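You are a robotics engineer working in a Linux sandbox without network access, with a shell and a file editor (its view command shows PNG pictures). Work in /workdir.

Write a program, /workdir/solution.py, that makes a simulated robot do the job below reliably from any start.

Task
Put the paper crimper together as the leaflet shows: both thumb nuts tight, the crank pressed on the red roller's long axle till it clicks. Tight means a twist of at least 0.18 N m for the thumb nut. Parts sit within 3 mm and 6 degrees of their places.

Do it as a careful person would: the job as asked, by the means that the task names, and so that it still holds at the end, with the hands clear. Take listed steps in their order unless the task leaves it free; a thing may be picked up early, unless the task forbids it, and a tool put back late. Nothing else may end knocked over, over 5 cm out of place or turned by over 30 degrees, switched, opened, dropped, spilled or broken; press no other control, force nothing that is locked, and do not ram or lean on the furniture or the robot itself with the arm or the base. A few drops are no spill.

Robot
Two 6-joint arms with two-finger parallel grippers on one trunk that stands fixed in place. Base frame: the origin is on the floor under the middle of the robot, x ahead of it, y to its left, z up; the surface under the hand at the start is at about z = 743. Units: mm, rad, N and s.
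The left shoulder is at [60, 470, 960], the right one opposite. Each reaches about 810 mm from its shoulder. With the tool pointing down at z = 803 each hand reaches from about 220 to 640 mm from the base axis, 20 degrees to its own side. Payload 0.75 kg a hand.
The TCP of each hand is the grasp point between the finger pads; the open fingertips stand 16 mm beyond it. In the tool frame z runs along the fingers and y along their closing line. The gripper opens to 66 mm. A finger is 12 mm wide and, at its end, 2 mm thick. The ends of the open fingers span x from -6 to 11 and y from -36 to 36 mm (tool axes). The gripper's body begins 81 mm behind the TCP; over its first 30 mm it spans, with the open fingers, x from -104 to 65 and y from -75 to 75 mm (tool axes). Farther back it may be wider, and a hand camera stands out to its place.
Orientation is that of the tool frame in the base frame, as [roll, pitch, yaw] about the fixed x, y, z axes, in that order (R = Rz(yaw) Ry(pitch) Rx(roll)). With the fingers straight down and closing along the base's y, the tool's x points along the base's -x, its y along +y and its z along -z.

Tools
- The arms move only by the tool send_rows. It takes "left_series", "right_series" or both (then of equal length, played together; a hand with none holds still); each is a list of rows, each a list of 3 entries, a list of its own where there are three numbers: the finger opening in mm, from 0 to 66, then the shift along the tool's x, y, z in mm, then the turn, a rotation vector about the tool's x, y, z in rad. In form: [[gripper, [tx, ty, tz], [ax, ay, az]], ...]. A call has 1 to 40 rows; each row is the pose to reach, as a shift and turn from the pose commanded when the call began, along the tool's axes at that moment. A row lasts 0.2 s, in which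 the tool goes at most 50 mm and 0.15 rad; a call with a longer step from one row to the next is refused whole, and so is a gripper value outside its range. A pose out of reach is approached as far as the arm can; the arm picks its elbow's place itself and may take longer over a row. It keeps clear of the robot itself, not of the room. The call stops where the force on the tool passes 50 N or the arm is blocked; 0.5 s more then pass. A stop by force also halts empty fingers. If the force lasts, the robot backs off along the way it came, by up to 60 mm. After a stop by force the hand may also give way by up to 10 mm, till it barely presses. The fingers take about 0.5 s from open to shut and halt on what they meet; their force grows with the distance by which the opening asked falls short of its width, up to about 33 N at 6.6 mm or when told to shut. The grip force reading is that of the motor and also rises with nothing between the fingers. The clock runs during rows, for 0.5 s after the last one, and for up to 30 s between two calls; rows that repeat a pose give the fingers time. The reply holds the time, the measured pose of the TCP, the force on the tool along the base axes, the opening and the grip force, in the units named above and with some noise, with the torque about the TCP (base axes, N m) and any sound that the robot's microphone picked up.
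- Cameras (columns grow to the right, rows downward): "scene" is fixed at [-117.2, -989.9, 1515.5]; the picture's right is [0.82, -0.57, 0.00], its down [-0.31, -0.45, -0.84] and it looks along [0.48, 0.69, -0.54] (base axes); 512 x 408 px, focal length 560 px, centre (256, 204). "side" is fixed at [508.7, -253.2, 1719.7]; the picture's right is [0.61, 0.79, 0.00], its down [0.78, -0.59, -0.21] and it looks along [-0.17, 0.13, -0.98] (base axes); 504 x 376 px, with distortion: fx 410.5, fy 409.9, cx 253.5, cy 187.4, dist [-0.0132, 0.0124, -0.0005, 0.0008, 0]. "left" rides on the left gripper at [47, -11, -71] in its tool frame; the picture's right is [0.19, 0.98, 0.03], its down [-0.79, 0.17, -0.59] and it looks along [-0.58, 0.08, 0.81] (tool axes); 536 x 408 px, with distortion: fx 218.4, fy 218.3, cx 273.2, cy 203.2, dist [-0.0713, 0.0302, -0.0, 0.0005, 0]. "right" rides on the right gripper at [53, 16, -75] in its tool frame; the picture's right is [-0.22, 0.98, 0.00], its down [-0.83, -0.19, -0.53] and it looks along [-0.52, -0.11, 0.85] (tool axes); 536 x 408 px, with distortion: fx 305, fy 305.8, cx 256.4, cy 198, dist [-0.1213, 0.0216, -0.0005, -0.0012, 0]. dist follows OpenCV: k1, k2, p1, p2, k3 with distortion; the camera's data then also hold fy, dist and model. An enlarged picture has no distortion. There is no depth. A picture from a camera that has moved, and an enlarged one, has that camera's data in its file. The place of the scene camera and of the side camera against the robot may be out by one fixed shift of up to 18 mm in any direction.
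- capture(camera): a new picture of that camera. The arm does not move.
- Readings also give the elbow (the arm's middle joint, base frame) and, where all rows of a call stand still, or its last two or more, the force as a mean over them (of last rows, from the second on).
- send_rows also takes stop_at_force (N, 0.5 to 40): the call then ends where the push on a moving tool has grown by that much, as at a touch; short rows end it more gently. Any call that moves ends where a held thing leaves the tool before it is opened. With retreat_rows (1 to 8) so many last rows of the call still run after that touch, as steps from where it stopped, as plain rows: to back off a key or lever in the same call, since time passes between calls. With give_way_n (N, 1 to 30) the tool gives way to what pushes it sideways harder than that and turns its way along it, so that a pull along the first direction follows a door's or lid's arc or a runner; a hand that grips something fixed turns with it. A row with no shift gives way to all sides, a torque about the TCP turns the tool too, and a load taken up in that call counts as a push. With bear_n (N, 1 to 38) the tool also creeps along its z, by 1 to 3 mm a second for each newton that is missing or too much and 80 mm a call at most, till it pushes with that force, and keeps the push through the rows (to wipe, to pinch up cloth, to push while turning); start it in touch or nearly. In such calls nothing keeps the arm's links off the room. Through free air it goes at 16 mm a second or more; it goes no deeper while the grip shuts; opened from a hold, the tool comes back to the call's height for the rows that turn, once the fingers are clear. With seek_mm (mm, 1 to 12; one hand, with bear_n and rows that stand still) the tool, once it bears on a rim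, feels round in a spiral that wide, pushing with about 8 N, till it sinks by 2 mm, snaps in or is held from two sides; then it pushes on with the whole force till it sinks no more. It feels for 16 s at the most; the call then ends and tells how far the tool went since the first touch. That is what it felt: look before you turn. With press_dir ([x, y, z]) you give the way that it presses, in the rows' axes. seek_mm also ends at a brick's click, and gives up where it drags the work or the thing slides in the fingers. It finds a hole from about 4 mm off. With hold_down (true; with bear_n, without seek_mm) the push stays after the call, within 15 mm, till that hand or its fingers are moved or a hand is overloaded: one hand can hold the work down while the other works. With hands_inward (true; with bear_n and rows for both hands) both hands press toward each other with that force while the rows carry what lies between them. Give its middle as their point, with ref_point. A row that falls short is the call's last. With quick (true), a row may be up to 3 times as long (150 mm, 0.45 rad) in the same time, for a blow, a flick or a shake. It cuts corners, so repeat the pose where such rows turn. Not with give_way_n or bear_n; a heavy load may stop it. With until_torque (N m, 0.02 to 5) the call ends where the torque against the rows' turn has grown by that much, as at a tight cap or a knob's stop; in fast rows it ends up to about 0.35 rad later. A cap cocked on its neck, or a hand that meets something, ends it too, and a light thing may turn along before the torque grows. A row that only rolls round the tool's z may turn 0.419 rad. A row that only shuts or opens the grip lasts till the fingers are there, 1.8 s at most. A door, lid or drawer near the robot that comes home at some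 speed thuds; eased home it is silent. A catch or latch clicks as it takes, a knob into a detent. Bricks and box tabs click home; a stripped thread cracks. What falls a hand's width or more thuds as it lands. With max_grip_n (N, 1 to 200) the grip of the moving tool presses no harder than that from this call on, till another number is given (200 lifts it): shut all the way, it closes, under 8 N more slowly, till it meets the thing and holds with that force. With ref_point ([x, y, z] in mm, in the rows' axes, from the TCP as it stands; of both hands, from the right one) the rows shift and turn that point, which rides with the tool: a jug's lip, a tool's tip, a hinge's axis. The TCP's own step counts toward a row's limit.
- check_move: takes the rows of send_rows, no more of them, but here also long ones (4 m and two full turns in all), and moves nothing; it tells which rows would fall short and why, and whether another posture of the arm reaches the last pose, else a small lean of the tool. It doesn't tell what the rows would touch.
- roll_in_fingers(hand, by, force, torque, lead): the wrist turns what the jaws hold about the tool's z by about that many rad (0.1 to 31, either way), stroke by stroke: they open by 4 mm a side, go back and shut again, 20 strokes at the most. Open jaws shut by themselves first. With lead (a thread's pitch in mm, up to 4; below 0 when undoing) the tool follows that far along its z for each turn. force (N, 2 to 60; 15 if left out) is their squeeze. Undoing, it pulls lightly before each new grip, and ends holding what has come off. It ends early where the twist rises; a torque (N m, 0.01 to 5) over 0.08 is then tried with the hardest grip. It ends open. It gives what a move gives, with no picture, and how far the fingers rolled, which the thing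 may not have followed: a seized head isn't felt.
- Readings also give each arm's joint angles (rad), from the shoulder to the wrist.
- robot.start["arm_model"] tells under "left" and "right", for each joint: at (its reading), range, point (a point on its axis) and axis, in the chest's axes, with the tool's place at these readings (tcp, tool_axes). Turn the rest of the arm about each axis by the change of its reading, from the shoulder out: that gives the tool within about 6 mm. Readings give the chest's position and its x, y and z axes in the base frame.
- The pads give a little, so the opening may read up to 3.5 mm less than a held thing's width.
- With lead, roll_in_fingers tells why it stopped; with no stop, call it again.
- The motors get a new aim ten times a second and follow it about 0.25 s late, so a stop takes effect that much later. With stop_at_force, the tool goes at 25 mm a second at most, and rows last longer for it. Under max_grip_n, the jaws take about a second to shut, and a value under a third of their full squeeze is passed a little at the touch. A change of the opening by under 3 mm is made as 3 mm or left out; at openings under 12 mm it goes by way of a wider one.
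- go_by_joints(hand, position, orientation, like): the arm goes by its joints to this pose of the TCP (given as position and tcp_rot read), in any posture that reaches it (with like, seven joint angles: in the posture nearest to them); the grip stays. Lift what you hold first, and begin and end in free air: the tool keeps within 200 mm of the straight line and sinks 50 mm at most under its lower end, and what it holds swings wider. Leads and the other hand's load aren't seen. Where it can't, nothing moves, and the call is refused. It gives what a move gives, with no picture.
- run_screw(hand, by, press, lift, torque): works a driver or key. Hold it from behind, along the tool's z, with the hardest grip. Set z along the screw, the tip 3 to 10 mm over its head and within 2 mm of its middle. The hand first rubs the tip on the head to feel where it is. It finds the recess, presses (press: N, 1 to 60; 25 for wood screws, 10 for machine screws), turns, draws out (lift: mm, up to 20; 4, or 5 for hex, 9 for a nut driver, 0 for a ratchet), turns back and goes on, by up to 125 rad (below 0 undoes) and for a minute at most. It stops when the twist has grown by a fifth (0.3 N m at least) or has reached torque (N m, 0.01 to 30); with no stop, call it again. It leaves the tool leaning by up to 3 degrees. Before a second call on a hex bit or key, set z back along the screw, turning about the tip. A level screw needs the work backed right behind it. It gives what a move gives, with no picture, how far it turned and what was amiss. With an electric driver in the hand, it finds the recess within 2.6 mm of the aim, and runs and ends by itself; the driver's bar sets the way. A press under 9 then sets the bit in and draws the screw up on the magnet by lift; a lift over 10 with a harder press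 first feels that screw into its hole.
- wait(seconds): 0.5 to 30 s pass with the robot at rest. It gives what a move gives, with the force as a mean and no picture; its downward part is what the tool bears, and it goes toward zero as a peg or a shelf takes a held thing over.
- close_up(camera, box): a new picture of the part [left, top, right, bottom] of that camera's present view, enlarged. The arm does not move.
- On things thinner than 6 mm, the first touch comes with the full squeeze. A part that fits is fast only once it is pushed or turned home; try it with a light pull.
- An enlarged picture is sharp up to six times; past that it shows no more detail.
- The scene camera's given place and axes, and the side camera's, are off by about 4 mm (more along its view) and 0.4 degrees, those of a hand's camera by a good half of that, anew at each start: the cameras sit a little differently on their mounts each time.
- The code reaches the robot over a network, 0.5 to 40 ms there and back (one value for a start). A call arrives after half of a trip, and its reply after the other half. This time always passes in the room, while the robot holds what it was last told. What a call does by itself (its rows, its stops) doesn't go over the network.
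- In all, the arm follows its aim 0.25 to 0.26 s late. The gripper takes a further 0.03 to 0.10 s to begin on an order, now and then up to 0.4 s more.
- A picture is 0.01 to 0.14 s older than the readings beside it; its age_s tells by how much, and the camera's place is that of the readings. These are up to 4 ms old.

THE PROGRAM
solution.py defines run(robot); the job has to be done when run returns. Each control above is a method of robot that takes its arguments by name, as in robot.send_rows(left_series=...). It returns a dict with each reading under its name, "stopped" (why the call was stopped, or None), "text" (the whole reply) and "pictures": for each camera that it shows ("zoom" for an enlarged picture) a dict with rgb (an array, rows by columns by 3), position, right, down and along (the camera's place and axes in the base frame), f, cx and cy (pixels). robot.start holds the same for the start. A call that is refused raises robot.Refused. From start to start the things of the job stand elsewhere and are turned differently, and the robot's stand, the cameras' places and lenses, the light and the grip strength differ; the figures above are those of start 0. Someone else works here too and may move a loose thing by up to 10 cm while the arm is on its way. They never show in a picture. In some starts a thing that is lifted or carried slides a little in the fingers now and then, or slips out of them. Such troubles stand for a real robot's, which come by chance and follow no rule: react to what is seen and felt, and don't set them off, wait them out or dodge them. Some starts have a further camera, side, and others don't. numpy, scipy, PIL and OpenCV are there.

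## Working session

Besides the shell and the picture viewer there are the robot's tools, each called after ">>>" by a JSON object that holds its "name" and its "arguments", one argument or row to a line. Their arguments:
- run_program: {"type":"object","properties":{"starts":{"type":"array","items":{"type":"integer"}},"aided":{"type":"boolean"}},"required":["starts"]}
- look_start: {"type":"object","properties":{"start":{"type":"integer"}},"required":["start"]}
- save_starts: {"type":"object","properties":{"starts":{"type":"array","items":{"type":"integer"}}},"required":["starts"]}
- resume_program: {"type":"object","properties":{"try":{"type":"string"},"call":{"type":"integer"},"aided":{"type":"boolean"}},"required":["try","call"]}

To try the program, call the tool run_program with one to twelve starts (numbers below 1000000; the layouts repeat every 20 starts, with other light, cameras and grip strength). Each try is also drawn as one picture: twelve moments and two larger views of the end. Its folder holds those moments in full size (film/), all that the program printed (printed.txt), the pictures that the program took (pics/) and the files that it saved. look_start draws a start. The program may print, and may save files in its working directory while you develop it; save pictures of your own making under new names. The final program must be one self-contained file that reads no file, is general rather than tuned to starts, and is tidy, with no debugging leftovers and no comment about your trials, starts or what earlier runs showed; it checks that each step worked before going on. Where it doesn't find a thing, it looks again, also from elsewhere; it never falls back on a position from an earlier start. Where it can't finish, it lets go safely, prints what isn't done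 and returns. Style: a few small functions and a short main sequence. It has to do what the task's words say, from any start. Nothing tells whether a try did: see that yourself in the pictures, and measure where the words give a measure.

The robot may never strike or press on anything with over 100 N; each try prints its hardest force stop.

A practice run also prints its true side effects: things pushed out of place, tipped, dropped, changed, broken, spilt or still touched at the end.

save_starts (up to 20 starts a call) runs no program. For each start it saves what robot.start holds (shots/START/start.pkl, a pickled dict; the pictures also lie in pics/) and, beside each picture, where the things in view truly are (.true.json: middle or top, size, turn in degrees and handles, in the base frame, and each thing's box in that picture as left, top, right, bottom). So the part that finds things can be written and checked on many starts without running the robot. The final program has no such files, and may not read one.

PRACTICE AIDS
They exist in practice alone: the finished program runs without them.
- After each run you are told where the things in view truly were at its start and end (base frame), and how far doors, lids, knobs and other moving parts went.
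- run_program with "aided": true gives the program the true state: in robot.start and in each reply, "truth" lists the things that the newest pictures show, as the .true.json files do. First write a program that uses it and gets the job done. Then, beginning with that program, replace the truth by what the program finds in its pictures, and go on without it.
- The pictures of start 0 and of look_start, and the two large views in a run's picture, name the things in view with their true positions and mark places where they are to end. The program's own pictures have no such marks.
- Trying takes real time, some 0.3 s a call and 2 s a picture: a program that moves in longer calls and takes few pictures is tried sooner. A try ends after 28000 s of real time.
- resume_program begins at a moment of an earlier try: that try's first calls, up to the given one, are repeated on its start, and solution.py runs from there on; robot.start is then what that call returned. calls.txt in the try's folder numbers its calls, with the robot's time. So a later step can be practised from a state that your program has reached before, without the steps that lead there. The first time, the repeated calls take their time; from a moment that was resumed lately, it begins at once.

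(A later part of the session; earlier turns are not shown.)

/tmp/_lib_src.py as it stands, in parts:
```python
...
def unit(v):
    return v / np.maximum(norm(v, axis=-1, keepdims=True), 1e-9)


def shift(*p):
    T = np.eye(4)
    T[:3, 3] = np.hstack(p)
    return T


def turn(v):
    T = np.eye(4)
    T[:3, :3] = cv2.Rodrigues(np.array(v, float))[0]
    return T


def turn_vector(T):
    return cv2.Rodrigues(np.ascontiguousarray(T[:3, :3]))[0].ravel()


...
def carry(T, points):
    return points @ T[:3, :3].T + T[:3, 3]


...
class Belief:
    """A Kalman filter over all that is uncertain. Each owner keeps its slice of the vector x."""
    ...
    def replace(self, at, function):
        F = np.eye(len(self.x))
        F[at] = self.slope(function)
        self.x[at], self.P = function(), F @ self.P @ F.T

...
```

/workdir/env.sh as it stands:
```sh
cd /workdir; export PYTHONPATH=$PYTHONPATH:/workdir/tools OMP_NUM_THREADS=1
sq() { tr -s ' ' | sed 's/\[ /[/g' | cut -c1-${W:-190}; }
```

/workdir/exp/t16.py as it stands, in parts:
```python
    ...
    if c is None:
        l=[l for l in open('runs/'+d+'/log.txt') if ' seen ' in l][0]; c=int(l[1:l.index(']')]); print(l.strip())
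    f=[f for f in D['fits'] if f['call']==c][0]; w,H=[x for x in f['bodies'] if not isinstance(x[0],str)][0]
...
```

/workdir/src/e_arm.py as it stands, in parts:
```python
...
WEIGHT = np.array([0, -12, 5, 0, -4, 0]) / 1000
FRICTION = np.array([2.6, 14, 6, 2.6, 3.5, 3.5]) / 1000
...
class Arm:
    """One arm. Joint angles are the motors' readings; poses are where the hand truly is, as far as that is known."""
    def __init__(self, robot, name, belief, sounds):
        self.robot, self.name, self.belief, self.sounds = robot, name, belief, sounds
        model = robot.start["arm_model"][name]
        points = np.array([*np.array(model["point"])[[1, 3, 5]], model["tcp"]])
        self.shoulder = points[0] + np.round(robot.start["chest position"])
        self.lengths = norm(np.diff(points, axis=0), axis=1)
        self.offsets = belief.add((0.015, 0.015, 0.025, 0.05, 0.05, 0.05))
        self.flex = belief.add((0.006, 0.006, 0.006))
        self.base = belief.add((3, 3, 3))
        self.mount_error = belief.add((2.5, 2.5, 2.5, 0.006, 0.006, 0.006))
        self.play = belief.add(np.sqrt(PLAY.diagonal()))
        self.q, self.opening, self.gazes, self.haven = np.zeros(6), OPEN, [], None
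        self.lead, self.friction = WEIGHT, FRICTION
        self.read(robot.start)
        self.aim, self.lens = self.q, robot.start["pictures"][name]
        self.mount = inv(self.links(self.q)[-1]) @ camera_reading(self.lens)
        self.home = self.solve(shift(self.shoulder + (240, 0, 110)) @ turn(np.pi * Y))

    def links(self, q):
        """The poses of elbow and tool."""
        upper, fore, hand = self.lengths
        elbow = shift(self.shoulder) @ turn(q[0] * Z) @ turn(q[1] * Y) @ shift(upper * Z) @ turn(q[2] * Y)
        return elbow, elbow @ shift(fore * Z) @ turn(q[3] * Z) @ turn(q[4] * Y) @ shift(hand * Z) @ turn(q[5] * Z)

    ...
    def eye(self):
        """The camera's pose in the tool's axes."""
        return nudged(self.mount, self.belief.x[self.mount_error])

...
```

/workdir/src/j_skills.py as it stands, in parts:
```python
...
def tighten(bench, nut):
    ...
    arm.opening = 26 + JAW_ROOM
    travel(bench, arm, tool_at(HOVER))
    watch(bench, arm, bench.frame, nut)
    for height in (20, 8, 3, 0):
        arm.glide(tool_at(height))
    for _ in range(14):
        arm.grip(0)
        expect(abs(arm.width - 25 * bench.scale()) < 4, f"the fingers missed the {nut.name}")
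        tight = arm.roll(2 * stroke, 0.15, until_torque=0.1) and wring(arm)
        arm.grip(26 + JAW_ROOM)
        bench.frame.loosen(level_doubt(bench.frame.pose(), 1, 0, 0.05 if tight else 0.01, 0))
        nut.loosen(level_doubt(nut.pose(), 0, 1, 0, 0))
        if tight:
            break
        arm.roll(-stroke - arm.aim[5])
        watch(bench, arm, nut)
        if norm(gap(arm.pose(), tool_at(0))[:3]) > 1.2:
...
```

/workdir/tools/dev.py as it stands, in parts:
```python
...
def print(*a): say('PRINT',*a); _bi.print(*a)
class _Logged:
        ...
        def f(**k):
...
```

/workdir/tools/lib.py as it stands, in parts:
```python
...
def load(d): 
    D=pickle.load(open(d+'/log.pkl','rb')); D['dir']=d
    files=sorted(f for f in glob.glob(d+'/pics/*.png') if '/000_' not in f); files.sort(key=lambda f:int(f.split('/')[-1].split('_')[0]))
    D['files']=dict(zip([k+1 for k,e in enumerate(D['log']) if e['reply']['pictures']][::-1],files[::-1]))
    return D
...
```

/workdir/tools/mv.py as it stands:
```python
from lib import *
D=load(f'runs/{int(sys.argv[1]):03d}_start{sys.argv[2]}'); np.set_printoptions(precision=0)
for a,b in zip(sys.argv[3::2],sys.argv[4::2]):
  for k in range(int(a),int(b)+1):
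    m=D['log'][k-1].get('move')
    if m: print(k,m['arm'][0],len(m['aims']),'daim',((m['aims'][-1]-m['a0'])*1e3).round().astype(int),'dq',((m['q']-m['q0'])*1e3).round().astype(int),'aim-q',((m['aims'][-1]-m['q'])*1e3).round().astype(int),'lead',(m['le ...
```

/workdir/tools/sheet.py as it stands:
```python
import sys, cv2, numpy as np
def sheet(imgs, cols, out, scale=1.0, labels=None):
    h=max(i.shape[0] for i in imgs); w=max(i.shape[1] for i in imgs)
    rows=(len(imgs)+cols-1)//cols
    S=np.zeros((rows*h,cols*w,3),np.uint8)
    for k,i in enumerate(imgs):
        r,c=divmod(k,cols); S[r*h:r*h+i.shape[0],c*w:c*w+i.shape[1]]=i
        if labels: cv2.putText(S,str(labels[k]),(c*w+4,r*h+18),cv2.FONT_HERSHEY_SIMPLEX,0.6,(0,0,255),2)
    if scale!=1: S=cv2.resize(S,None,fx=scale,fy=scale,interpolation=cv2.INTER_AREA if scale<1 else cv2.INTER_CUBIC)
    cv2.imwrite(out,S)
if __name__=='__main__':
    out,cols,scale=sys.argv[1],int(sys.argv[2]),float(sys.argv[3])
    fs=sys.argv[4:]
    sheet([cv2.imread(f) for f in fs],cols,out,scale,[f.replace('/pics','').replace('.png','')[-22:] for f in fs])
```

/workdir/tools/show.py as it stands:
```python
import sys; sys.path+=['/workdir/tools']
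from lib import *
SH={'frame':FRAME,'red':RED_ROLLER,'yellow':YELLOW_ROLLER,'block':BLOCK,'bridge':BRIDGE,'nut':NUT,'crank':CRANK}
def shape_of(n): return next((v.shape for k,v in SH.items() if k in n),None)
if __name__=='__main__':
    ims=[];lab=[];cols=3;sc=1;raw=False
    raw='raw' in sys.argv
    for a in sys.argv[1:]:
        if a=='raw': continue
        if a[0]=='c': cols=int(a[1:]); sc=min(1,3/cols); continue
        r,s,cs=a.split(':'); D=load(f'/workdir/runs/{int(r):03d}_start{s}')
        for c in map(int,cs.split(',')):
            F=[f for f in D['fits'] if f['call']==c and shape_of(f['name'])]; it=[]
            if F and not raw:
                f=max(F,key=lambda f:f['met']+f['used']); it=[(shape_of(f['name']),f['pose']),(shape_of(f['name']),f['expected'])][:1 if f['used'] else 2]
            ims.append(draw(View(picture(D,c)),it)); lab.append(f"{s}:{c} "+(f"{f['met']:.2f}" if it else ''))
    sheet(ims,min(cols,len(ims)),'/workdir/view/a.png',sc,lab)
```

View /workdir/runs/019_start87/film.png

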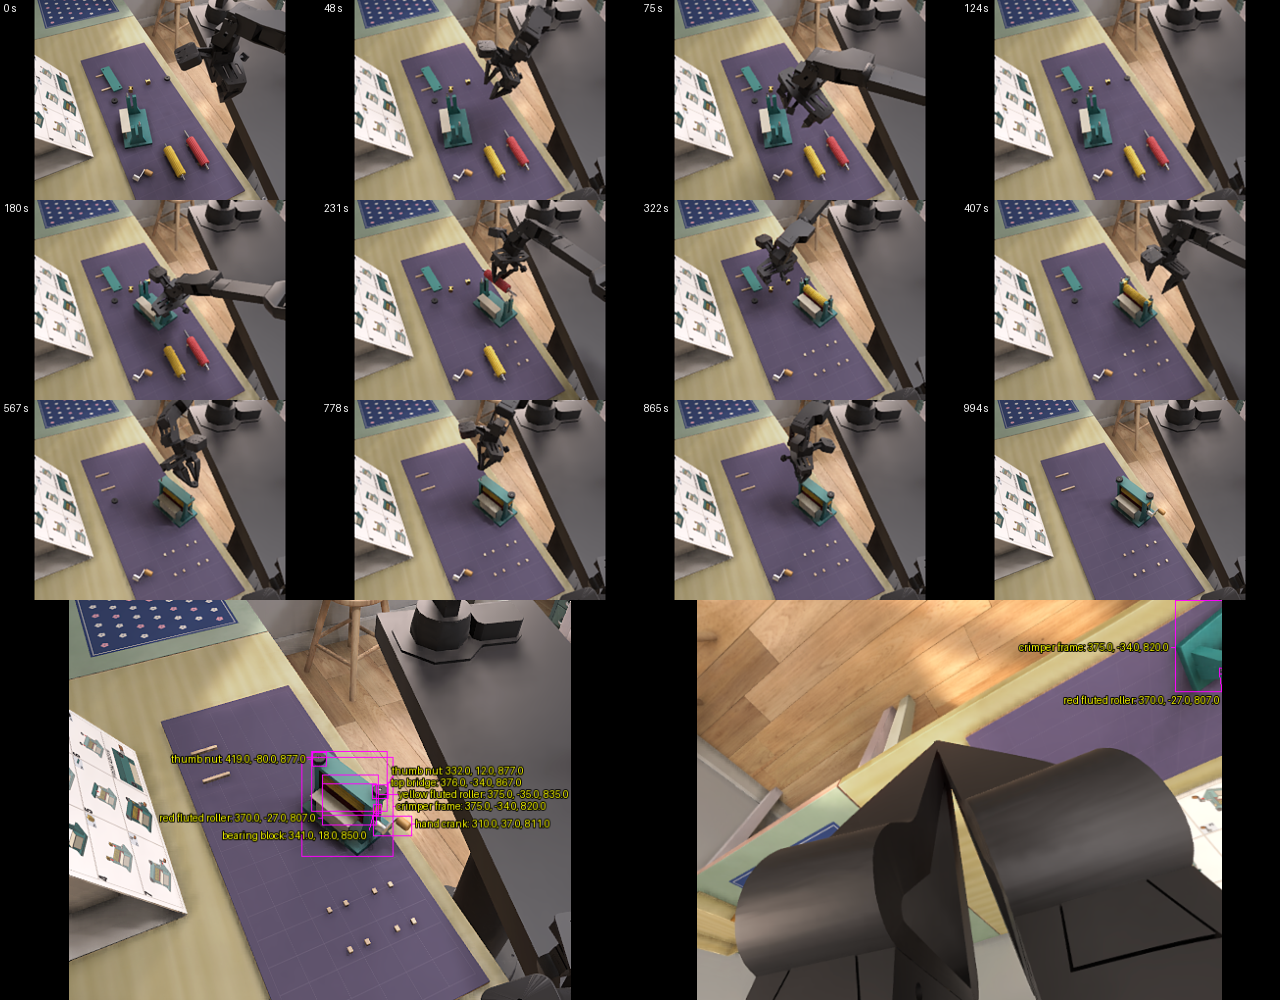

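```bash
. /workdir/env.sh; f() { W=110 tools/lg $@ | sed 's/ shown / /; s/ met / /'; echo; }; f 19 87 414 423; f 19 100 147 165; f 19 109 150 161; f 19 109 523 542; python - <<'E'
from lib import *
D=load('runs/019_start87')
for c in range(302,309): print(c,[(round(f['met'],2),round((f['cam']@f['pose'])[2,2])) for f in D['fits'] if f['call']==c])
E
```

```text
[416] saw nut 0.83 1.00 chi 2 off [-1.8 0.7 -0.9 -0.5 -0.9 0.7]
[417] glide [-0.2 1.7 -5.7 0.5 0.2 -0.3] [7. -11. 0.]
[418] grip 22.9
[419] TEXT stopped in row 6 (left hand): the torque grew by the amount asked*
[419] roll -1.89 -0.02
[421] roll -1.84 -0.01
[422] roll -1.78 0.05
[423] TEXT stopped in row 1 (left hand): the force on the tool passed its limit at 50 N (the readings are from
[423] PRINT Trouble: the left arm stopped: stopped in row 1 (left hand): the force on the tool passed its limi

[147] glide [-1.6 2.9 -9.8 0.8 0.5 0.3] [0. 1. -7.]
[149] saw yellow roller 0.73 0.54 chi 2 off [-0.5 0.1 -0.9 -0.2 0.2 0.]
[150] saw frame 0.85 0.13 chi 3 off [1.4 1.3 0.1 0.1 0.3 0.4]
[151] glide [1.3 -0.6 2.9 -0.2 -0.2 -0.1] [1. -0. 1.]
[152] glide [0.5 0.6 1. -0.2 0. 0.2] [-0. -1. 2.]
[153] saw frame 0.88 0.11 chi 0 off [-0.1 0.1 -0.3 0.2 0.1 0.]
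[154] saw yellow roller 0.73 0.54 chi 0 off [-0.4 -0. -0.1 -1.8 0. -0.1]
[155] glide [0.7 0.5 0.6 -0.2 -0.1 0.] [0. -1. 2.]
[156] glide [1.4 -1.7 2.7 -0.3 -0. 0.] [-2. 4. 0.]
[157] glide [-0.3 0. 2.6 0.2 0.2 0.] [-4. 7. 0.]
[158] glide [0.1 -2.1 5.3 -0.5 -0.1 0.1] [2. -1. 8.]
[159] glide [-0. -2.4 8.8 -0.8 -0.1 0.2] [1. -3. 11.]
[160] TEXT the left tool went since the first touch: [-0.1, 0.8, -5.6]|stopped in row 2 (left hand): it sank a
[161] glide [-0.7 -1.6 9.5 -0.6 0.1 0.5] [-7. 11. -2.]
[162] TEXT the left tool went since the first touch: [0.7, -0.7, -6.2]|stopped in row 2 (left hand): it sank a
[163] glide [2.1 -2.3 13.7 -0.8 -0.4 0.3] [-1. 2. 0.]
[164] TEXT the left tool went since the first touch: [0.3, -0.5, -8.1]|stopped in row 2 (left hand): it sank a
[165] glide [2.2 -2.9 8.5 -0.7 -0.8 -0.6] [8. -16. 3.]
[165] PRINT Trouble: the yellow roller doesn't go in

[150] saw yellow roller 0.76 0.71 chi 0 off [-0. 0. -0.2 1.8 0.1 0.]
[151] glide [-0.7 -0.3 -0.7 -0.1 0.1 -0.3] [1. -1. 1.]
[152] glide [0. 0. -1. 0.2 0. -0.1] [-1. 4. 1.]
[153] glide [0. -0.2 2.6 0.1 0.1 -0.] [-1. 2. 4.]
[154] glide [-0.1 -0.2 3.9 0.1 0.1 -0.] [-1. 3. 4.]
[155] glide [0.1 -0.2 2.3 0.1 -0.2 -0.1] [0. 0. 4.]
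[156] glide [0.1 -0.1 1.6 -0.1 0. 0.1] [-0. -0. 2.]
[157] glide [0.2 -0.3 7.7 -0.1 -0.3 -0.] [-1. 3. 10.]
[158] TEXT the left tool went since the first touch: [0.3, 0.0, -9.0]|stopped in row 2 (left hand): it sank an
[159] glide [2.1 -2.3 8.3 -0.6 -0.4 0.1] [-4. 7. -2.]
[160] TEXT the left tool went since the first touch: [0.8, -0.9, -1.9]
[161] glide [4.5 -6.8 3.8 -3. -2. 1.2] [-1. 2. 2.]

[523] grip 16.2
[524] glide [-3. 1.2 -6.6 0.4 0.9 -0.1] [2. -0. -5.]
[526] saw crank 0.73 0.19 chi 2 off [-0.9 -0.6 2.2 0. -1.3 0.1]
[527] saw frame 0.84 0.14 chi 7 off [-0. -1.9 -0.4 -0.2 0.1 0.2]
[529] saw frame 0.88 0.31 chi 4 off [0.2 1. -0.4 0.1 0.1 -0.1]
[530] glide [1.2 -0.7 -0.3 0.1 -0.1 0.] [-1. -2. 2.]
[531] glide [1.6 0.7 3.9 0.5 -0.1 -0.] [2. 1. 12.]
[533] glide [0.6 -0.5 3.8 -0.4 -0.5 0.1] [-4. 5. 1.]
[534] glide [-0.4 -0.9 1.5 -0. -0.4 -0.3] [-5. 6. 0.]
[535] saw frame 0.66 0.23 chi 8 off [0.2 -1.2 -0. -0.5 -0.1 0.4]
[536] saw crank 0.75 0.15 chi 1 off [1.9 0.2 -3.4 -2.3 -5.7 -0.4]
[537] glide [0.9 1. -3.7 0.5 0. -0.4] [6. -6. -4.]
[538] glide [-0.2 -1.2 0.6 -0.1 0.2 0.3] [-3. 2. -2.]
[539] glide [-0.3 2.1 -0.1 0.3 0.2 0.3] [-6. 8. 2.]
[540] glide [-1.3 6.2 -2.9 0.7 0.4 -0.3] [-6. 11. 3.]
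[541] glide [-1.2 9.9 -6.1 1.2 0.8 -0.5] [-13. 18. 4.]
[542] TEXT the left tool went since the first touch: [5.2, -19.0, 14.0]|stopped in row 2 (left hand): the held
[542] PRINT Trouble: the left arm stopped: stopped in row 2 (left hand): the held thing left the tool; the com

302 [(0.82, 1), (0.82, 1), (0.82, 1)]
303 [(0.84, 1), (0.84, 1), (0.84, 1)]
304 []
305 [(0.82, 1), (0.79, 1), (0.81, 1)]
306 [(0.44, 1), (0.44, 1), (0.44, 1), (0.6, -1), (0.6, -1), (0.6, -1), (0.39, 0), (0.56, 0), (0.44, 0)]
307 []
308 [(0.58, -1), (0.6, -1), (0.79, -1)]
```

```bash
. /workdir/env.sh; cat > exp/t22.py <<'E'
from lib import *
import matplotlib
E
python - <<'E'
from lib import *
ims=[]
for d,nm in(('019_start87','left'),('019_start109','right')):
    D=load('runs/'+d); st=D['start']
    for p in st['pictures'].values(): p['rgb']=np.zeros((4,4,3))
    a=Arm(SimpleNamespace(start=st),nm,Belief(),[]); R=[]; ok=True
    for k,e in enumerate(D['log']):
        if e['call']=='go_by_joints' and e['args']['hand']==nm: ok=True
        m=e.get('move')
        if not m or m['arm']!=nm: continue
        if e['reply']['stopped'] or 'bear_n' in e['args']: ok=False
        q=m['q']; T=a.links(q)[1]; J=np.array([np.r_[(a.links(q+1e-5*j)[1]-T)[:3,3],turn_vector(a.links(q+1e-3*j)[1]@inv(T))/100]/1e-5 for j in np.eye(6)])
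        w=np.r_[e['reply'][nm+'_force'],1000*np.array(e['reply'][nm+'_moment'])]
        if ok: R.append(np.r_[k+1,J@w/1000,(m['aims'][-1]-q)*1e3,q])
        if d.endswith('87') and 416<=k+1<=423: print(k+1,w.round(),(J@w/1000).round(1),((m['aims'][-1]-q)*1e3).round(),q[2].round(2))
    R=np.array(R); q=R[:,13:]
    for j in range(6):
        A=np.c_[R[:,1+j],np.ones(len(R))]
        if j in(1,2,4): A=np.c_[A,np.sin(q[:,1]),np.sin(q[:,1]+q[:,2]),np.sin(q[:,1]+q[:,2]+q[:,4])]
        c=np.linalg.lstsq(A,R[:,7+j],rcond=None)[0]; r=R[:,7+j]-A@c; print(nm,j,c.round(1),'res',r.std().round(1),'of',R[:,7+j].std().round(1))
        im=np.full((260,260,3),255,np.uint8)
        for x,y in zip(R[:,1+j],R[:,7+j]): cv2.circle(im,(int(130+x/R[:,1+j].std()*35),int(130-y*2.5)),1,(200,0,0),-1)
        ims.append(im)
sheet(ims,6,'view/a.png',1,[str(k%6) for k in range(12)])
E
```

```text
417 [  7. -11.   0.  80. 130.   0.] [ 0.3 -1.  -3.4  0.1 -2.6  0. ] [ -0. -30. -12.   2.   6.  -4.] 0.86
418 [   0.   -2.    1. -120.   20.   10.] [-0.4 -0.5 -0.8 -0.2 -0.5 -0. ] [ -1. -30. -12.   2.   5.  -4.] 0.86
419 [   2.   -2.    2. -230.  -30.  -20.] [ 0.3 -1.5 -1.5  0.  -0.7  0. ] [  -3.  -30.  -12.   -2.    4. 4286.] 0.86
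420 [   3.   -4.    6. -100.  -30.   40.] [ 0.3 -3.7 -3.2  0.1 -1.1 -0. ] [ 0.  7.  1. -1.  6. -0.] 0.86
421 [  -1.    2.    2. -280. -360.  -10.] [ 0.1 -1.1 -0.2  0.2  0.1 -0. ] [ 0.  6.  4. -1.  4. 14.] 0.85
422 [  -1.    2.   -0. -290. -380.   50.] [ 0.1 -0.3  0.1  0.2 -0.1 -0.1] [ 0.  7.  2. -2.  6. 15.] 0.86
423 [  -2.    3.    2. -380. -280.  -20.] [-0.  -1.1  0.1  0.   0.3  0. ] [-1.  9.  1. -2.  5. 77.] 0.86
left 0 [-11.1  -1.8] res 5.5 of 9.8
left 1 [ -2.3   1.9  -0.1 -16.9  -5.6] res 10.8 of 11.1
left 2 [ -2.3  10.2  -1.9 -16.4  -2.6] res 6.5 of 7.8
left 3 [-11.7  -0.4] res 5.5 of 6.0
left 4 [-1.5 -3.8 -2.6  4.7 -5.5] res 5.6 of 6.0
left 5 [-80.5  -0.7] res 6.2 of 7.5
right 0 [-4.5 -0.1] res 3.4 of 3.8
right 1 [ -3.4   6.8  -3.3 -20.7  -2.3] res 10.9 of 12.3
right 2 [-3.3 -1.  -1.3 -4.5 -4. ] res 6.8 of 9.3
right 3 [-8.   0.9] res 3.8 of 4.0
right 4 [ -0.   -2.3  -4.7   3.9 -15.6] res 6.0 of 6.3
right 5 [-106.8   -0.2] res 5.6 of 9.6
```

View /workdir/view/a.png

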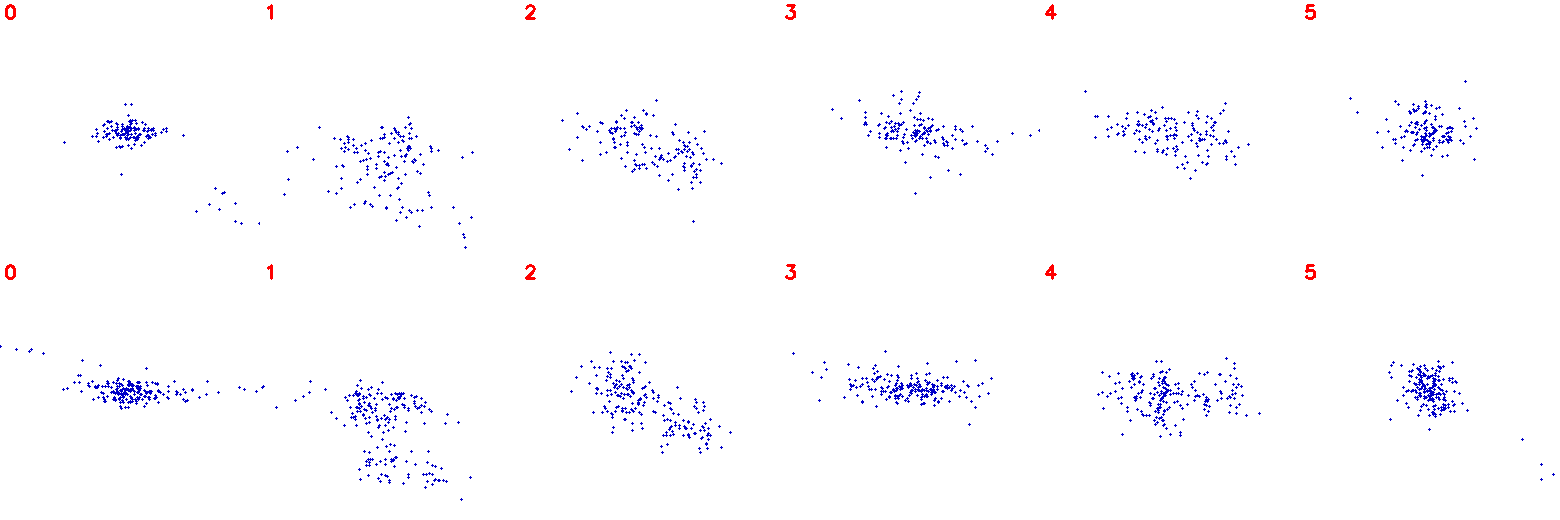

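```bash
. /workdir/env.sh; python tools/show.py 19:109:526,536,535,607 19:87:586,596 ; python - <<'E'
from lib import *
for d in('019_start100','019_start109','019_start87','018_start87'):
    D=load('runs/'+d); L=D['log']
    for k,e in enumerate(L):
        if 'seek_mm' in e['args']:
            n=e['move']['arm']; p0=np.array(L[k-1]['reply'][n+'_position']); print(d[4:],k+1,np.array(e['reply'][n+'_position'])-p0,re.findall(r'touch: (\[.*?\])',e['reply']['text']),round(e['reply']['time_s']-L[k-1]['reply']['time_s'],1))
print([k for k in e['reply'] if not k.startswith(('left','right'))])
for d,cs in(('019_start109',(522,524,525,533,537,538,539,540,541,608,610,611,612,613)),('019_start87',(593,597,599,600,601,602,603))):
  L=load('runs/'+d)['log']
  for c in cs:
    m=L[c-1]['move']; F=m['parts']['frame'][0]; C=m['parts']['crank'][0]; T={t['name']:t for t in L[c-1]['reply']['truth']}
    t=T.get('hand crank'); f=T.get('crimper frame')
    if t and f:
        Ft=shift(f['centre'][:2],f['centre'][2]-f['size'][2]/2)@turn(np.radians(f['yaw'])*Z); s=f['size'][2]/134.5
        print(c,(inv(F)@C)[:3,3].round(1),'axis',(inv(F)@C)[1:3,0].round(2),'err',(carry(inv(F)@C,s*np.array([15,17,0]))-carry(inv(Ft),np.array(t['centre']))).round(1),np.round(L[c-1]['reply']['left_force']@F[:3,:3]))
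E
```

```text
start100 160 [ 0.2  1.1 -5.5] ['[-0.1, 0.8, -5.6]'] 3.1
start100 162 [  4.2  -4.1 -11.9] ['[0.7, -0.7, -6.2]'] 3.6
start100 164 [  1.3  -1.8 -19.8] ['[0.3, -0.5, -8.1]'] 11.8
start109 158 [ 0.2  0.2 -8.9] ['[0.3, 0.0, -9.0]'] 3.4
start109 160 [ 2.9 -5.2 -4.3] ['[0.8, -0.9, -1.9]'] 17.9
start109 542 [  5.  -19.7  14.4] ['[5.2, -19.0, 14.0]'] 11.1
start109 613 [ 3.  -5.8 -0.1] ['[0.9, -1.6, 0.4]'] 6.2
start87 603 [ 3.1 -3.  -0.6] ['[0.8, -0.4, 0.1]'] 1.6
start87 198 [ 0.2  0.  -7. ] ['[0.1, -0.2, -6.8]'] 3.0
['stopped', 'text', 'time_s', 'chest position', 'chest axes', 'truth', 'pictures']
522 [ 226.6 -166.9    9.9] axis [-0.74 -0.01] err [-1.1 -2.8  1.3] [-2. -2.  1.]
524 [ 228.9 -164.7   48.4] axis [-0.74 -0.03] err [-1.6 -1.6  2.6] [-1. -1. -5.]
525 [145.   -0.3  52.4] axis [-0. -0.] err [ 0.9 -0.4  0.2] [-6. -3. -4.]
533 [125.4  -0.4  55.6] axis [ 0.   -0.01] err [ 0.7 -0.7  1.1] [6. 2. 1.]
537 [110.3  -1.3  48.1] axis [-0.01  0.01] err [ 2.6  0.1 -2.1] [-8. -4. -4.]
538 [104.1   0.7  52.4] axis [ 0.01 -0.  ] err [ 1.7  0.  -1.8] [ 3.  2. -2.]
539 [101.7  -0.6  51.7] axis [0.01 0.01] err [ 2.  -0.1 -1.5] [10.  2.  3.]
540 [101.5  -1.2  48.9] axis [-0.    0.01] err [ 1.8 -0.9 -2.2] [13.  1.  3.]
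541 [100.5  -2.8  45.7] axis [-0.01  0.02] err [ 0.6 -0.3 -2.1] [22.  4.  5.]
608 [105.1   0.1  51.3] axis [-0.  0.] err [ 1.7 -0.4 -1. ] [6. 2. 1.]
610 [96.2  0.1 50.2] axis [0.   0.01] err [ 2.3 -1.3 -0.9] [ 7.  2. -0.]
611 [91.6 -0.5 50.4] axis [0. 0.] err [ 2.1 -1.5 -0.8] [7. 3. 1.]
612 [90.1  0.1 50.2] axis [-0.    0.01] err [ 2.5 -1.8 -0.9] [8. 2. 1.]
613 [84.5 -0.6 50.1] axis [-0.    0.04] err [ 1.6 -1.2 -0.5] [ 4.  1. -1.]
593 [124.7  -0.6  53.1] axis [0. 0.] err [ 1.6 -0.8 -0.1] [6. 2. 2.]
597 [109.2  -0.6  51.2] axis [-0. -0.] err [1.2 0.5 0.8] [ 6. -0.  3.]
599 [97.3 -0.2 50.4] axis [ 0. -0.] err [ 0.3 -0.2  1. ] [6. 1. 2.]
600 [93.  -0.2 50.7] axis [ 0. -0.] err [ 1.9 -0.2  0.3] [ 7. -0.  1.]
601 [88.5 -0.5 50.7] axis [0. 0.] err [ 1.  -0.4  0.4] [5. 1. 0.]
602 [86.7 -0.2 51. ] axis [-0. -0.] err [ 1.5 -0.4  0.6] [ 6. -0.  1.]
603 [82.5 -1.1 50.3] axis [-0.    0.01] err [ 0.9 -1.2  0.1] [3. 0. 3.]Traceback (most recent call last):
  File "/workdir/tools/show.py", line 16, in <module>
    ims.append(draw(View(picture(D,c)),it)); lab.append(f"{s}:{c} "+(f"{f['met']:.2f}" if it else ''))
                         ~~~~~~~^^^^^
  File "/workdir/tools/lib.py", line 34, in picture
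    p=dict(list(D['log'][call-1]['reply']['pictures'].values())[0]); p['rgb']=cv2.imread(D['files'][call])[...,::-1]; return p
           ~~~~~~~~~~~~~~~~~~~~~~~~~~~~~~~~~~~~~~~~~~~~~~~~~~~~^^^
IndexError: list index out of range
```

View /workdir/view/a.png

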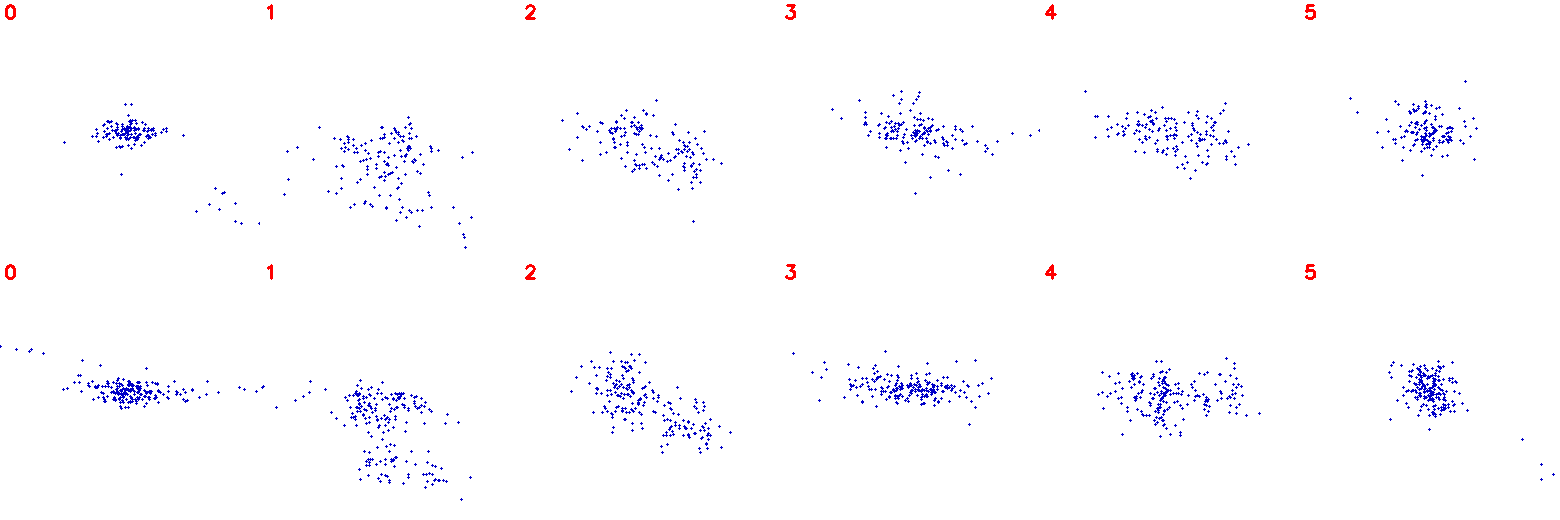

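```bash
. /workdir/env.sh; tools/lg 19 87 576 603 | grep saw;  tools/lg 19 109 586 613 | grep saw; python tools/show.py 19:109:526,536,535,527 c4
```

```text
[577] saw crank met 0.63 shown 0.88 chi 2 off [-0.1 -0.4 0.5 -1.3 0.6 0.2]
[579] saw crank met 0.64 shown 0.48 chi 10 off [-0.5 0. 2.1 -0.2 -1.3 -0.2]
[586] saw crank met 0.72 shown 0.16 chi 8 off [0.4 0.3 -1.9 -0.9 -3. -1.]
[587] saw frame met 0.74 shown 0.09 chi 1 off [0.1 -0.2 -0.2 0. -0.2 0.3]
[589] saw frame met 0.88 shown 0.26 chi 2 off [-0.8 -0.3 0.4 -0. 0.1 -0.1]
[595] saw frame met 0.68 shown 0.22 chi 4 off [0.5 -2.7 0.4 -0.4 -0.1 0.6]
[596] saw crank met 0.70 shown 0.18 chi 15 off [-0.9 0.8 2.5 0.1 -1. 3.7]
[587] saw crank met 0.59 shown 0.92 chi 13 off [1. -0.1 -0.8 0.1 1. 1.4]
[589] saw crank met 0.60 shown 0.53 chi 28 off [-0.8 -1.1 2.5 -0.2 2.4 0.]
[596] saw crank met 0.78 shown 0.15 chi 6 off [0.7 -1.1 0.2 -2.3 -3.5 1.4]
[597] saw frame met 0.83 shown 0.15 chi 7 off [-0.4 -1.3 -0.2 -0.2 0.1 0.4]
[599] saw frame met 0.89 shown 0.35 chi 5 off [1. 0.1 0.6 0.1 -0.1 0.2]
[605] saw frame met 0.60 shown 0.24 chi 5 off [-0.2 -1.2 -0.1 -0.4 -0.1 0.6]
[606] saw crank met 0.77 shown 0.14 chi 11 off [-0.3 0.1 0.1 -0.8 -4.6 0.8]
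```

View /workdir/view/a.png

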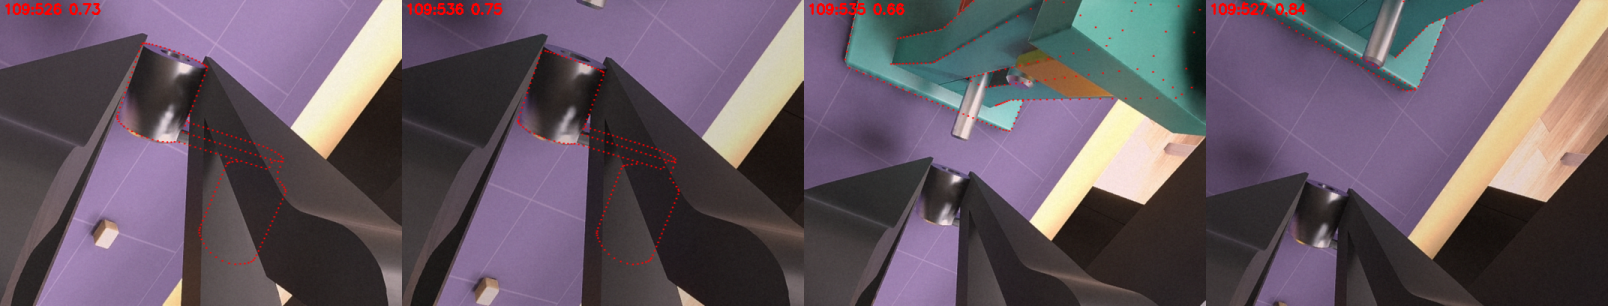

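```bash
. /workdir/env.sh; python tools/mv.py 19 100 151 168 | sq; python tools/mv.py 19 109 156 166 | sq; python tools/mv.py 19 87 423 427 | sq
```

```text
151 l 4 daim [1 7 52 6 -53 -8] dq [2 1 47 9 -59 -3] aim-q [1 -13 2 0 -8 -5] lead [1 -24 -14 -2 -1 1]
152 l 4 daim [-4 8 31 -1 -36 -4] dq [0 3 41 -1 -42 -6] aim-q [-3 -7 -8 0 -1 -2] lead [1 -24 -9 -2 -2 -1]
155 l 3 daim [0 6 4 2 -8 0] dq [0 1 13 1 -16 -1] aim-q [-3 -4 -15 1 5 -3] lead [1 -21 -14 -2 1 0]
156 l 3 daim [0 5 -11 0 -6 -1] dq [0 13 -15 -2 2 1] aim-q [-3 -11 -10 3 -3 -5] lead [0 -20 -19 -2 6 0]
157 l 3 daim [0 -6 29 1 -13 -1] dq [-1 1 12 1 -2 -2] aim-q [-2 -18 7 3 -13 -3] lead [0 -22 -10 -1 5 0]
158 l 3 daim [3 12 8 0 -12 0] dq [-1 1 8 -1 -22 -2] aim-q [1 -7 7 4 -3 -2] lead [0 -22 -10 -1 5 0]
159 l 4 daim [2 4 7 0 -11 5] dq [0 -2 9 1 -11 -3] aim-q [3 -1 5 4 -3 6] lead [0 -22 -10 -1 5 0]
160 l 2 daim [0 0 0 0 0 0] dq [0 -2 22 4 -24 -20] aim-q [3 0 -17 0 20 26] lead [0 -22 -10 -1 5 0]
161 l 3 daim [3 2 -27 -5 25 26] dq [0 1 -21 -4 28 14] aim-q [4 1 -6 -1 -3 13] lead [0 -22 -10 -1 5 0]
162 l 2 daim [0 0 0 0 0 0] dq [5 11 28 -9 -72 -2] aim-q [-1 -11 -34 7 70 14] lead [0 -22 -10 -1 5 0]
163 l 5 daim [-6 2 -16 14 40 13] dq [-2 -1 -19 14 45 6] aim-q [-3 3 2 0 -6 7] lead [0 -22 -10 -1 5 0]
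164 l 2 daim [0 0 0 0 0 0] dq [-9 27 18 39 -52 -9] aim-q [6 -24 -16 -39 46 17] lead [0 -22 -10 -1 5 0]
165 l 4 daim [11 -8 12 -43 14 15] dq [9 -5 5 -35 5 23] aim-q [2 -3 7 -8 9 -8] lead [0 -22 -10 -1 5 0]
166 l 2 daim [0 0 0 0 0 0] dq [0 0 0 0 0 0] aim-q [2 -3 7 -8 9 -8] lead [0 -22 -10 -1 5 0]
167 l 6 daim [-4 -89 -159 -7 206 13] dq [-1 -74 -124 -10 199 0] aim-q [-1 -18 -28 -5 17 4] lead [0 -22 -10 -1 5 0]
168 l 19 daim [1102 -1213 1138 40 465 -542] dq [1131 -1232 1128 6 465 -505] aim-q [-29 1 -18 29 17 -32] lead [0 -22 -10 -1 5 0]
156 l 4 daim [2 10 15 -7 -25 0] dq [2 10 19 -5 -29 0] aim-q [2 -8 -4 -5 -8 0] lead [0 -19 -14 -2 -1 0]
157 l 4 daim [-4 11 13 7 -24 3] dq [-2 2 10 5 -16 -1] aim-q [0 2 0 -2 -16 4] lead [0 -19 -14 -2 -1 0]
158 l 2 daim [0 0 0 0 0 0] dq [1 10 13 -1 -23 4] aim-q [-1 -8 -13 -2 7 1] lead [0 -19 -14 -2 -1 0]
159 l 3 daim [2 -1 -21 -9 -6 -4] dq [1 1 -14 -3 5 -4] aim-q [1 -2 -8 -6 -12 0] lead [0 -19 -14 -2 -1 0]
160 l 2 daim [0 0 0 0 0 0] dq [0 -6 35 -3 -77 -15] aim-q [1 4 -43 -4 65 14] lead [0 -19 -14 -2 -1 0]
161 l 6 daim [-4 0 0 7 8 5] dq [-3 -6 11 7 -7 -7] aim-q [-1 10 -54 -4 80 27] lead [0 -19 -14 -2 -1 0]
162 l 2 daim [0 0 0 0 0 0] dq [0 5 1 -2 18 9] aim-q [-1 5 -55 -1 61 18] lead [0 -19 -14 -2 -1 0]
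163 l 3 daim [2 -64 57 0 -35 -17] dq [-1 -33 54 4 -39 -23] aim-q [2 -26 -51 -6 65 24] lead [0 -19 -14 -2 -1 0]
164 l 4 daim [0 -94 63 5 12 -23] dq [-1 -98 72 7 5 -23] aim-q [4 -23 -60 -8 72 24] lead [0 -19 -14 -2 -1 0]
165 l 17 daim [1017 -1091 799 -22 562 -132] dq [1058 -1150 844 -54 566 -84] aim-q [-37 36 -104 24 68 -24] lead [0 -19 -14 -2 -1 0]
423 l 1 daim [0 0 0 0 0 60] dq [1 -2 1 0 1 -2] aim-q [-1 9 1 -2 5 77] lead [0 -18 -15 -1 6 0]
424 l 2 daim [0 0 0 0 0 0] dq [0 0 0 0 0 0] aim-q [0 0 0 0 0 0] lead [0 -18 -15 -1 6 0]
425 l 13 daim [1 -70 -119 -10 138 -618] dq [1 -52 -112 -11 135 -617] aim-q [0 -18 -8 0 3 -1] lead [0 -18 -15 -1 6 0]
426 l 16 daim [1033 -1066 988 3 44 2402] dq [1053 -1081 988 -20 36 2418] aim-q [-21 -3 -7 23 11 -16] lead [0 -18 -15 -1 6 0]
```

```bash
. /workdir/env.sh; cat > exp/t22.py <<'E'
from lib import *
from scipy.optimize import minimize
S=[]
for d in sorted(glob.glob('runs/01[89]_*')+glob.glob('runs/02*')):
    D=load(d); st=D['start']
    for p in st['pictures'].values(): p['rgb']=np.zeros((4,4,3))
    if 'arm_model' not in st: continue
    gl={int(l[1:l.index(']')]) for l in open(d+'/log.txt') if ' glide ' in l}
    for nm in('left','right'):
        a=Arm(SimpleNamespace(start=st),nm,Belief(),[]); R=[]; ok=True
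        for k,e in enumerate(D['log']):
            if e['call']=='go_by_joints' and e['args']['hand']==nm: ok=True
            m=e.get('move')
            if not m or m['arm']!=nm: continue
            if e['reply']['stopped'] or 'bear_n' in e['args'] or 'until_torque' in e['args']: ok=False
            if not ok or norm(m['aims'][-1]-m['a0'])<1e-6: continue
            held=[n for n,(T,b) in m['parts'].items() if b==nm]
            if held:
                if held[0]=='frame': continue
                P=(inv(m['parts']['frame'][0])@m['parts'][held[0]][0])[:3,3]
                lim=dict(red=114,yel=114,blo=121,bri=134,nut=137,cra=0)[held[0].replace('first ','').replace('second ','')[:3]]
                if norm(P[:2])<102 and P[2]<(lim or 999) or P[2]<18: continue
            q=m['q']; T=a.links(q)[1]; J=np.array([(a.links(q+1e-5*j)[1]-T)[:3,3]/1e-5 for j in np.eye(6)])
            A=np.vstack([m['a0'],m['aims']]); n=len(A)-1; step=A[-1]-A[-2]; dist=norm(T[:3,3]-a.links(m['q0'])[1][:3,3])
            rad=unit((T[:3,3]-a.shoulder)*(1,1,0)); B=np.array([rad,np.cross(Z,rad),Z])
            R.append(dict(d=A[-1]-q,d0=m['a0']-m['q0'],s=np.tanh(step/0.0004),dq=q-m['q0'],J=J@B.T,q=q,glide=k+1 in gl,dist=dist,step=step,held=bool(held)))
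        S.append(R)
def run(al,af,be,grav=1,carry_=0,show=False):
    E=[]
    for R in S:
        lead,fr=WEIGHT.copy(),FRICTION.copy(); r0=np.zeros(6)
        for r in R:
            err=r['d']-lead-fr*r['s']
            if r['glide']: E.append(np.r_[err@r['J'],r['dist'],r['q'][2],err*1e3])
            w=np.clip(r['dq']*r['s']/.002,.3,1)*err; lead=lead+(al if r['dist']>20 else af)*w; fr=np.clip(fr+be*w*r['s'],.5*FRICTION,2*FRICTION)
    return np.array(E)
if __name__=='__main__':
  for p in((.6,.6,.08),(.6,.3,.08),(.6,.15,.08),(.4,.2,.08),(.4,.2,.03),(.3,.3,.03),(.4,.2,0),(.8,.25,.03)):
    E=run(*p); f=E[:,3]<12; print(p,f.sum(),np.sqrt((E[f,:3]**2).mean(0)),np.sqrt((E[~f,:3]**2).mean(0)),E[f,5:].std(0).round(1))
  for lo,hi in((0,.8),(.8,1.1),(1.1,3)): g=f&(E[:,4]>lo)&(E[:,4]<hi); print(lo,g.sum(),np.sqrt((E[g,:3]**2).mean(0)),E[g,5:].std(0).round(1))
  print(np.corrcoef(E[f,5:].T).round(1))
E
python exp/t22.py
```

```text
(0.6, 0.6, 0.08) 187 [0.95 1.24 2.26] [1.26 1.12 2.8 ] [2.5 4.5 5.3 3.1 4.7 4. ]
(0.6, 0.3, 0.08) 187 [0.9  1.25 2.3 ] [1.25 1.08 2.86] [2.5 4.6 5.2 3.  4.5 3.9]
(0.6, 0.15, 0.08) 187 [0.91 1.26 2.37] [1.25 1.1  2.91] [2.6 4.8 5.3 3.  4.5 3.9]
(0.4, 0.2, 0.08) 187 [0.91 1.35 2.39] [1.24 1.09 2.83] [2.7 4.6 5.1 2.9 4.3 3.8]
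(0.4, 0.2, 0.03) 187 [0.87 1.37 2.32] [1.13 1.08 2.66] [2.8 4.5 5.1 2.9 4.3 3.8]
(0.3, 0.3, 0.03) 187 [0.89 1.41 2.3 ] [1.15 1.07 2.59] [2.9 4.4 5.  2.9 4.3 3.8]
(0.4, 0.2, 0) 187 [0.89 1.37 2.17] [1.03 1.07 2.08] [2.8 4.2 5.2 3.  4.4 3.8]
(0.8, 0.25, 0.03) 187 [0.89 1.18 2.29] [1.16 1.08 2.81] [2.4 4.7 5.3 3.1 4.7 4. ]
0 42 [1.08 0.7  2.44] [1.3 4.3 7.3 2.2 5.8 3. ]
0.8 68 [0.72 0.67 2.73] [1.2 5.6 5.2 2.6 4.4 3.3]
1.1 77 [0.91 1.66 1.7 ] [3.4 3.7 3.4 3.7 4.  4.7]
[[ 1.  -0.1 -0.1 -0.2  0.   0.3]
 [-0.1  1.  -0.4  0.1  0.4 -0.1]
 [-0.1 -0.4  1.  -0.1 -0.8 -0.1]
 [-0.2  0.1 -0.1  1.   0.1 -0.5]
 [ 0.   0.4 -0.8  0.1  1.   0.1]
 [ 0.3 -0.1 -0.1 -0.5  0.1  1. ]]
```

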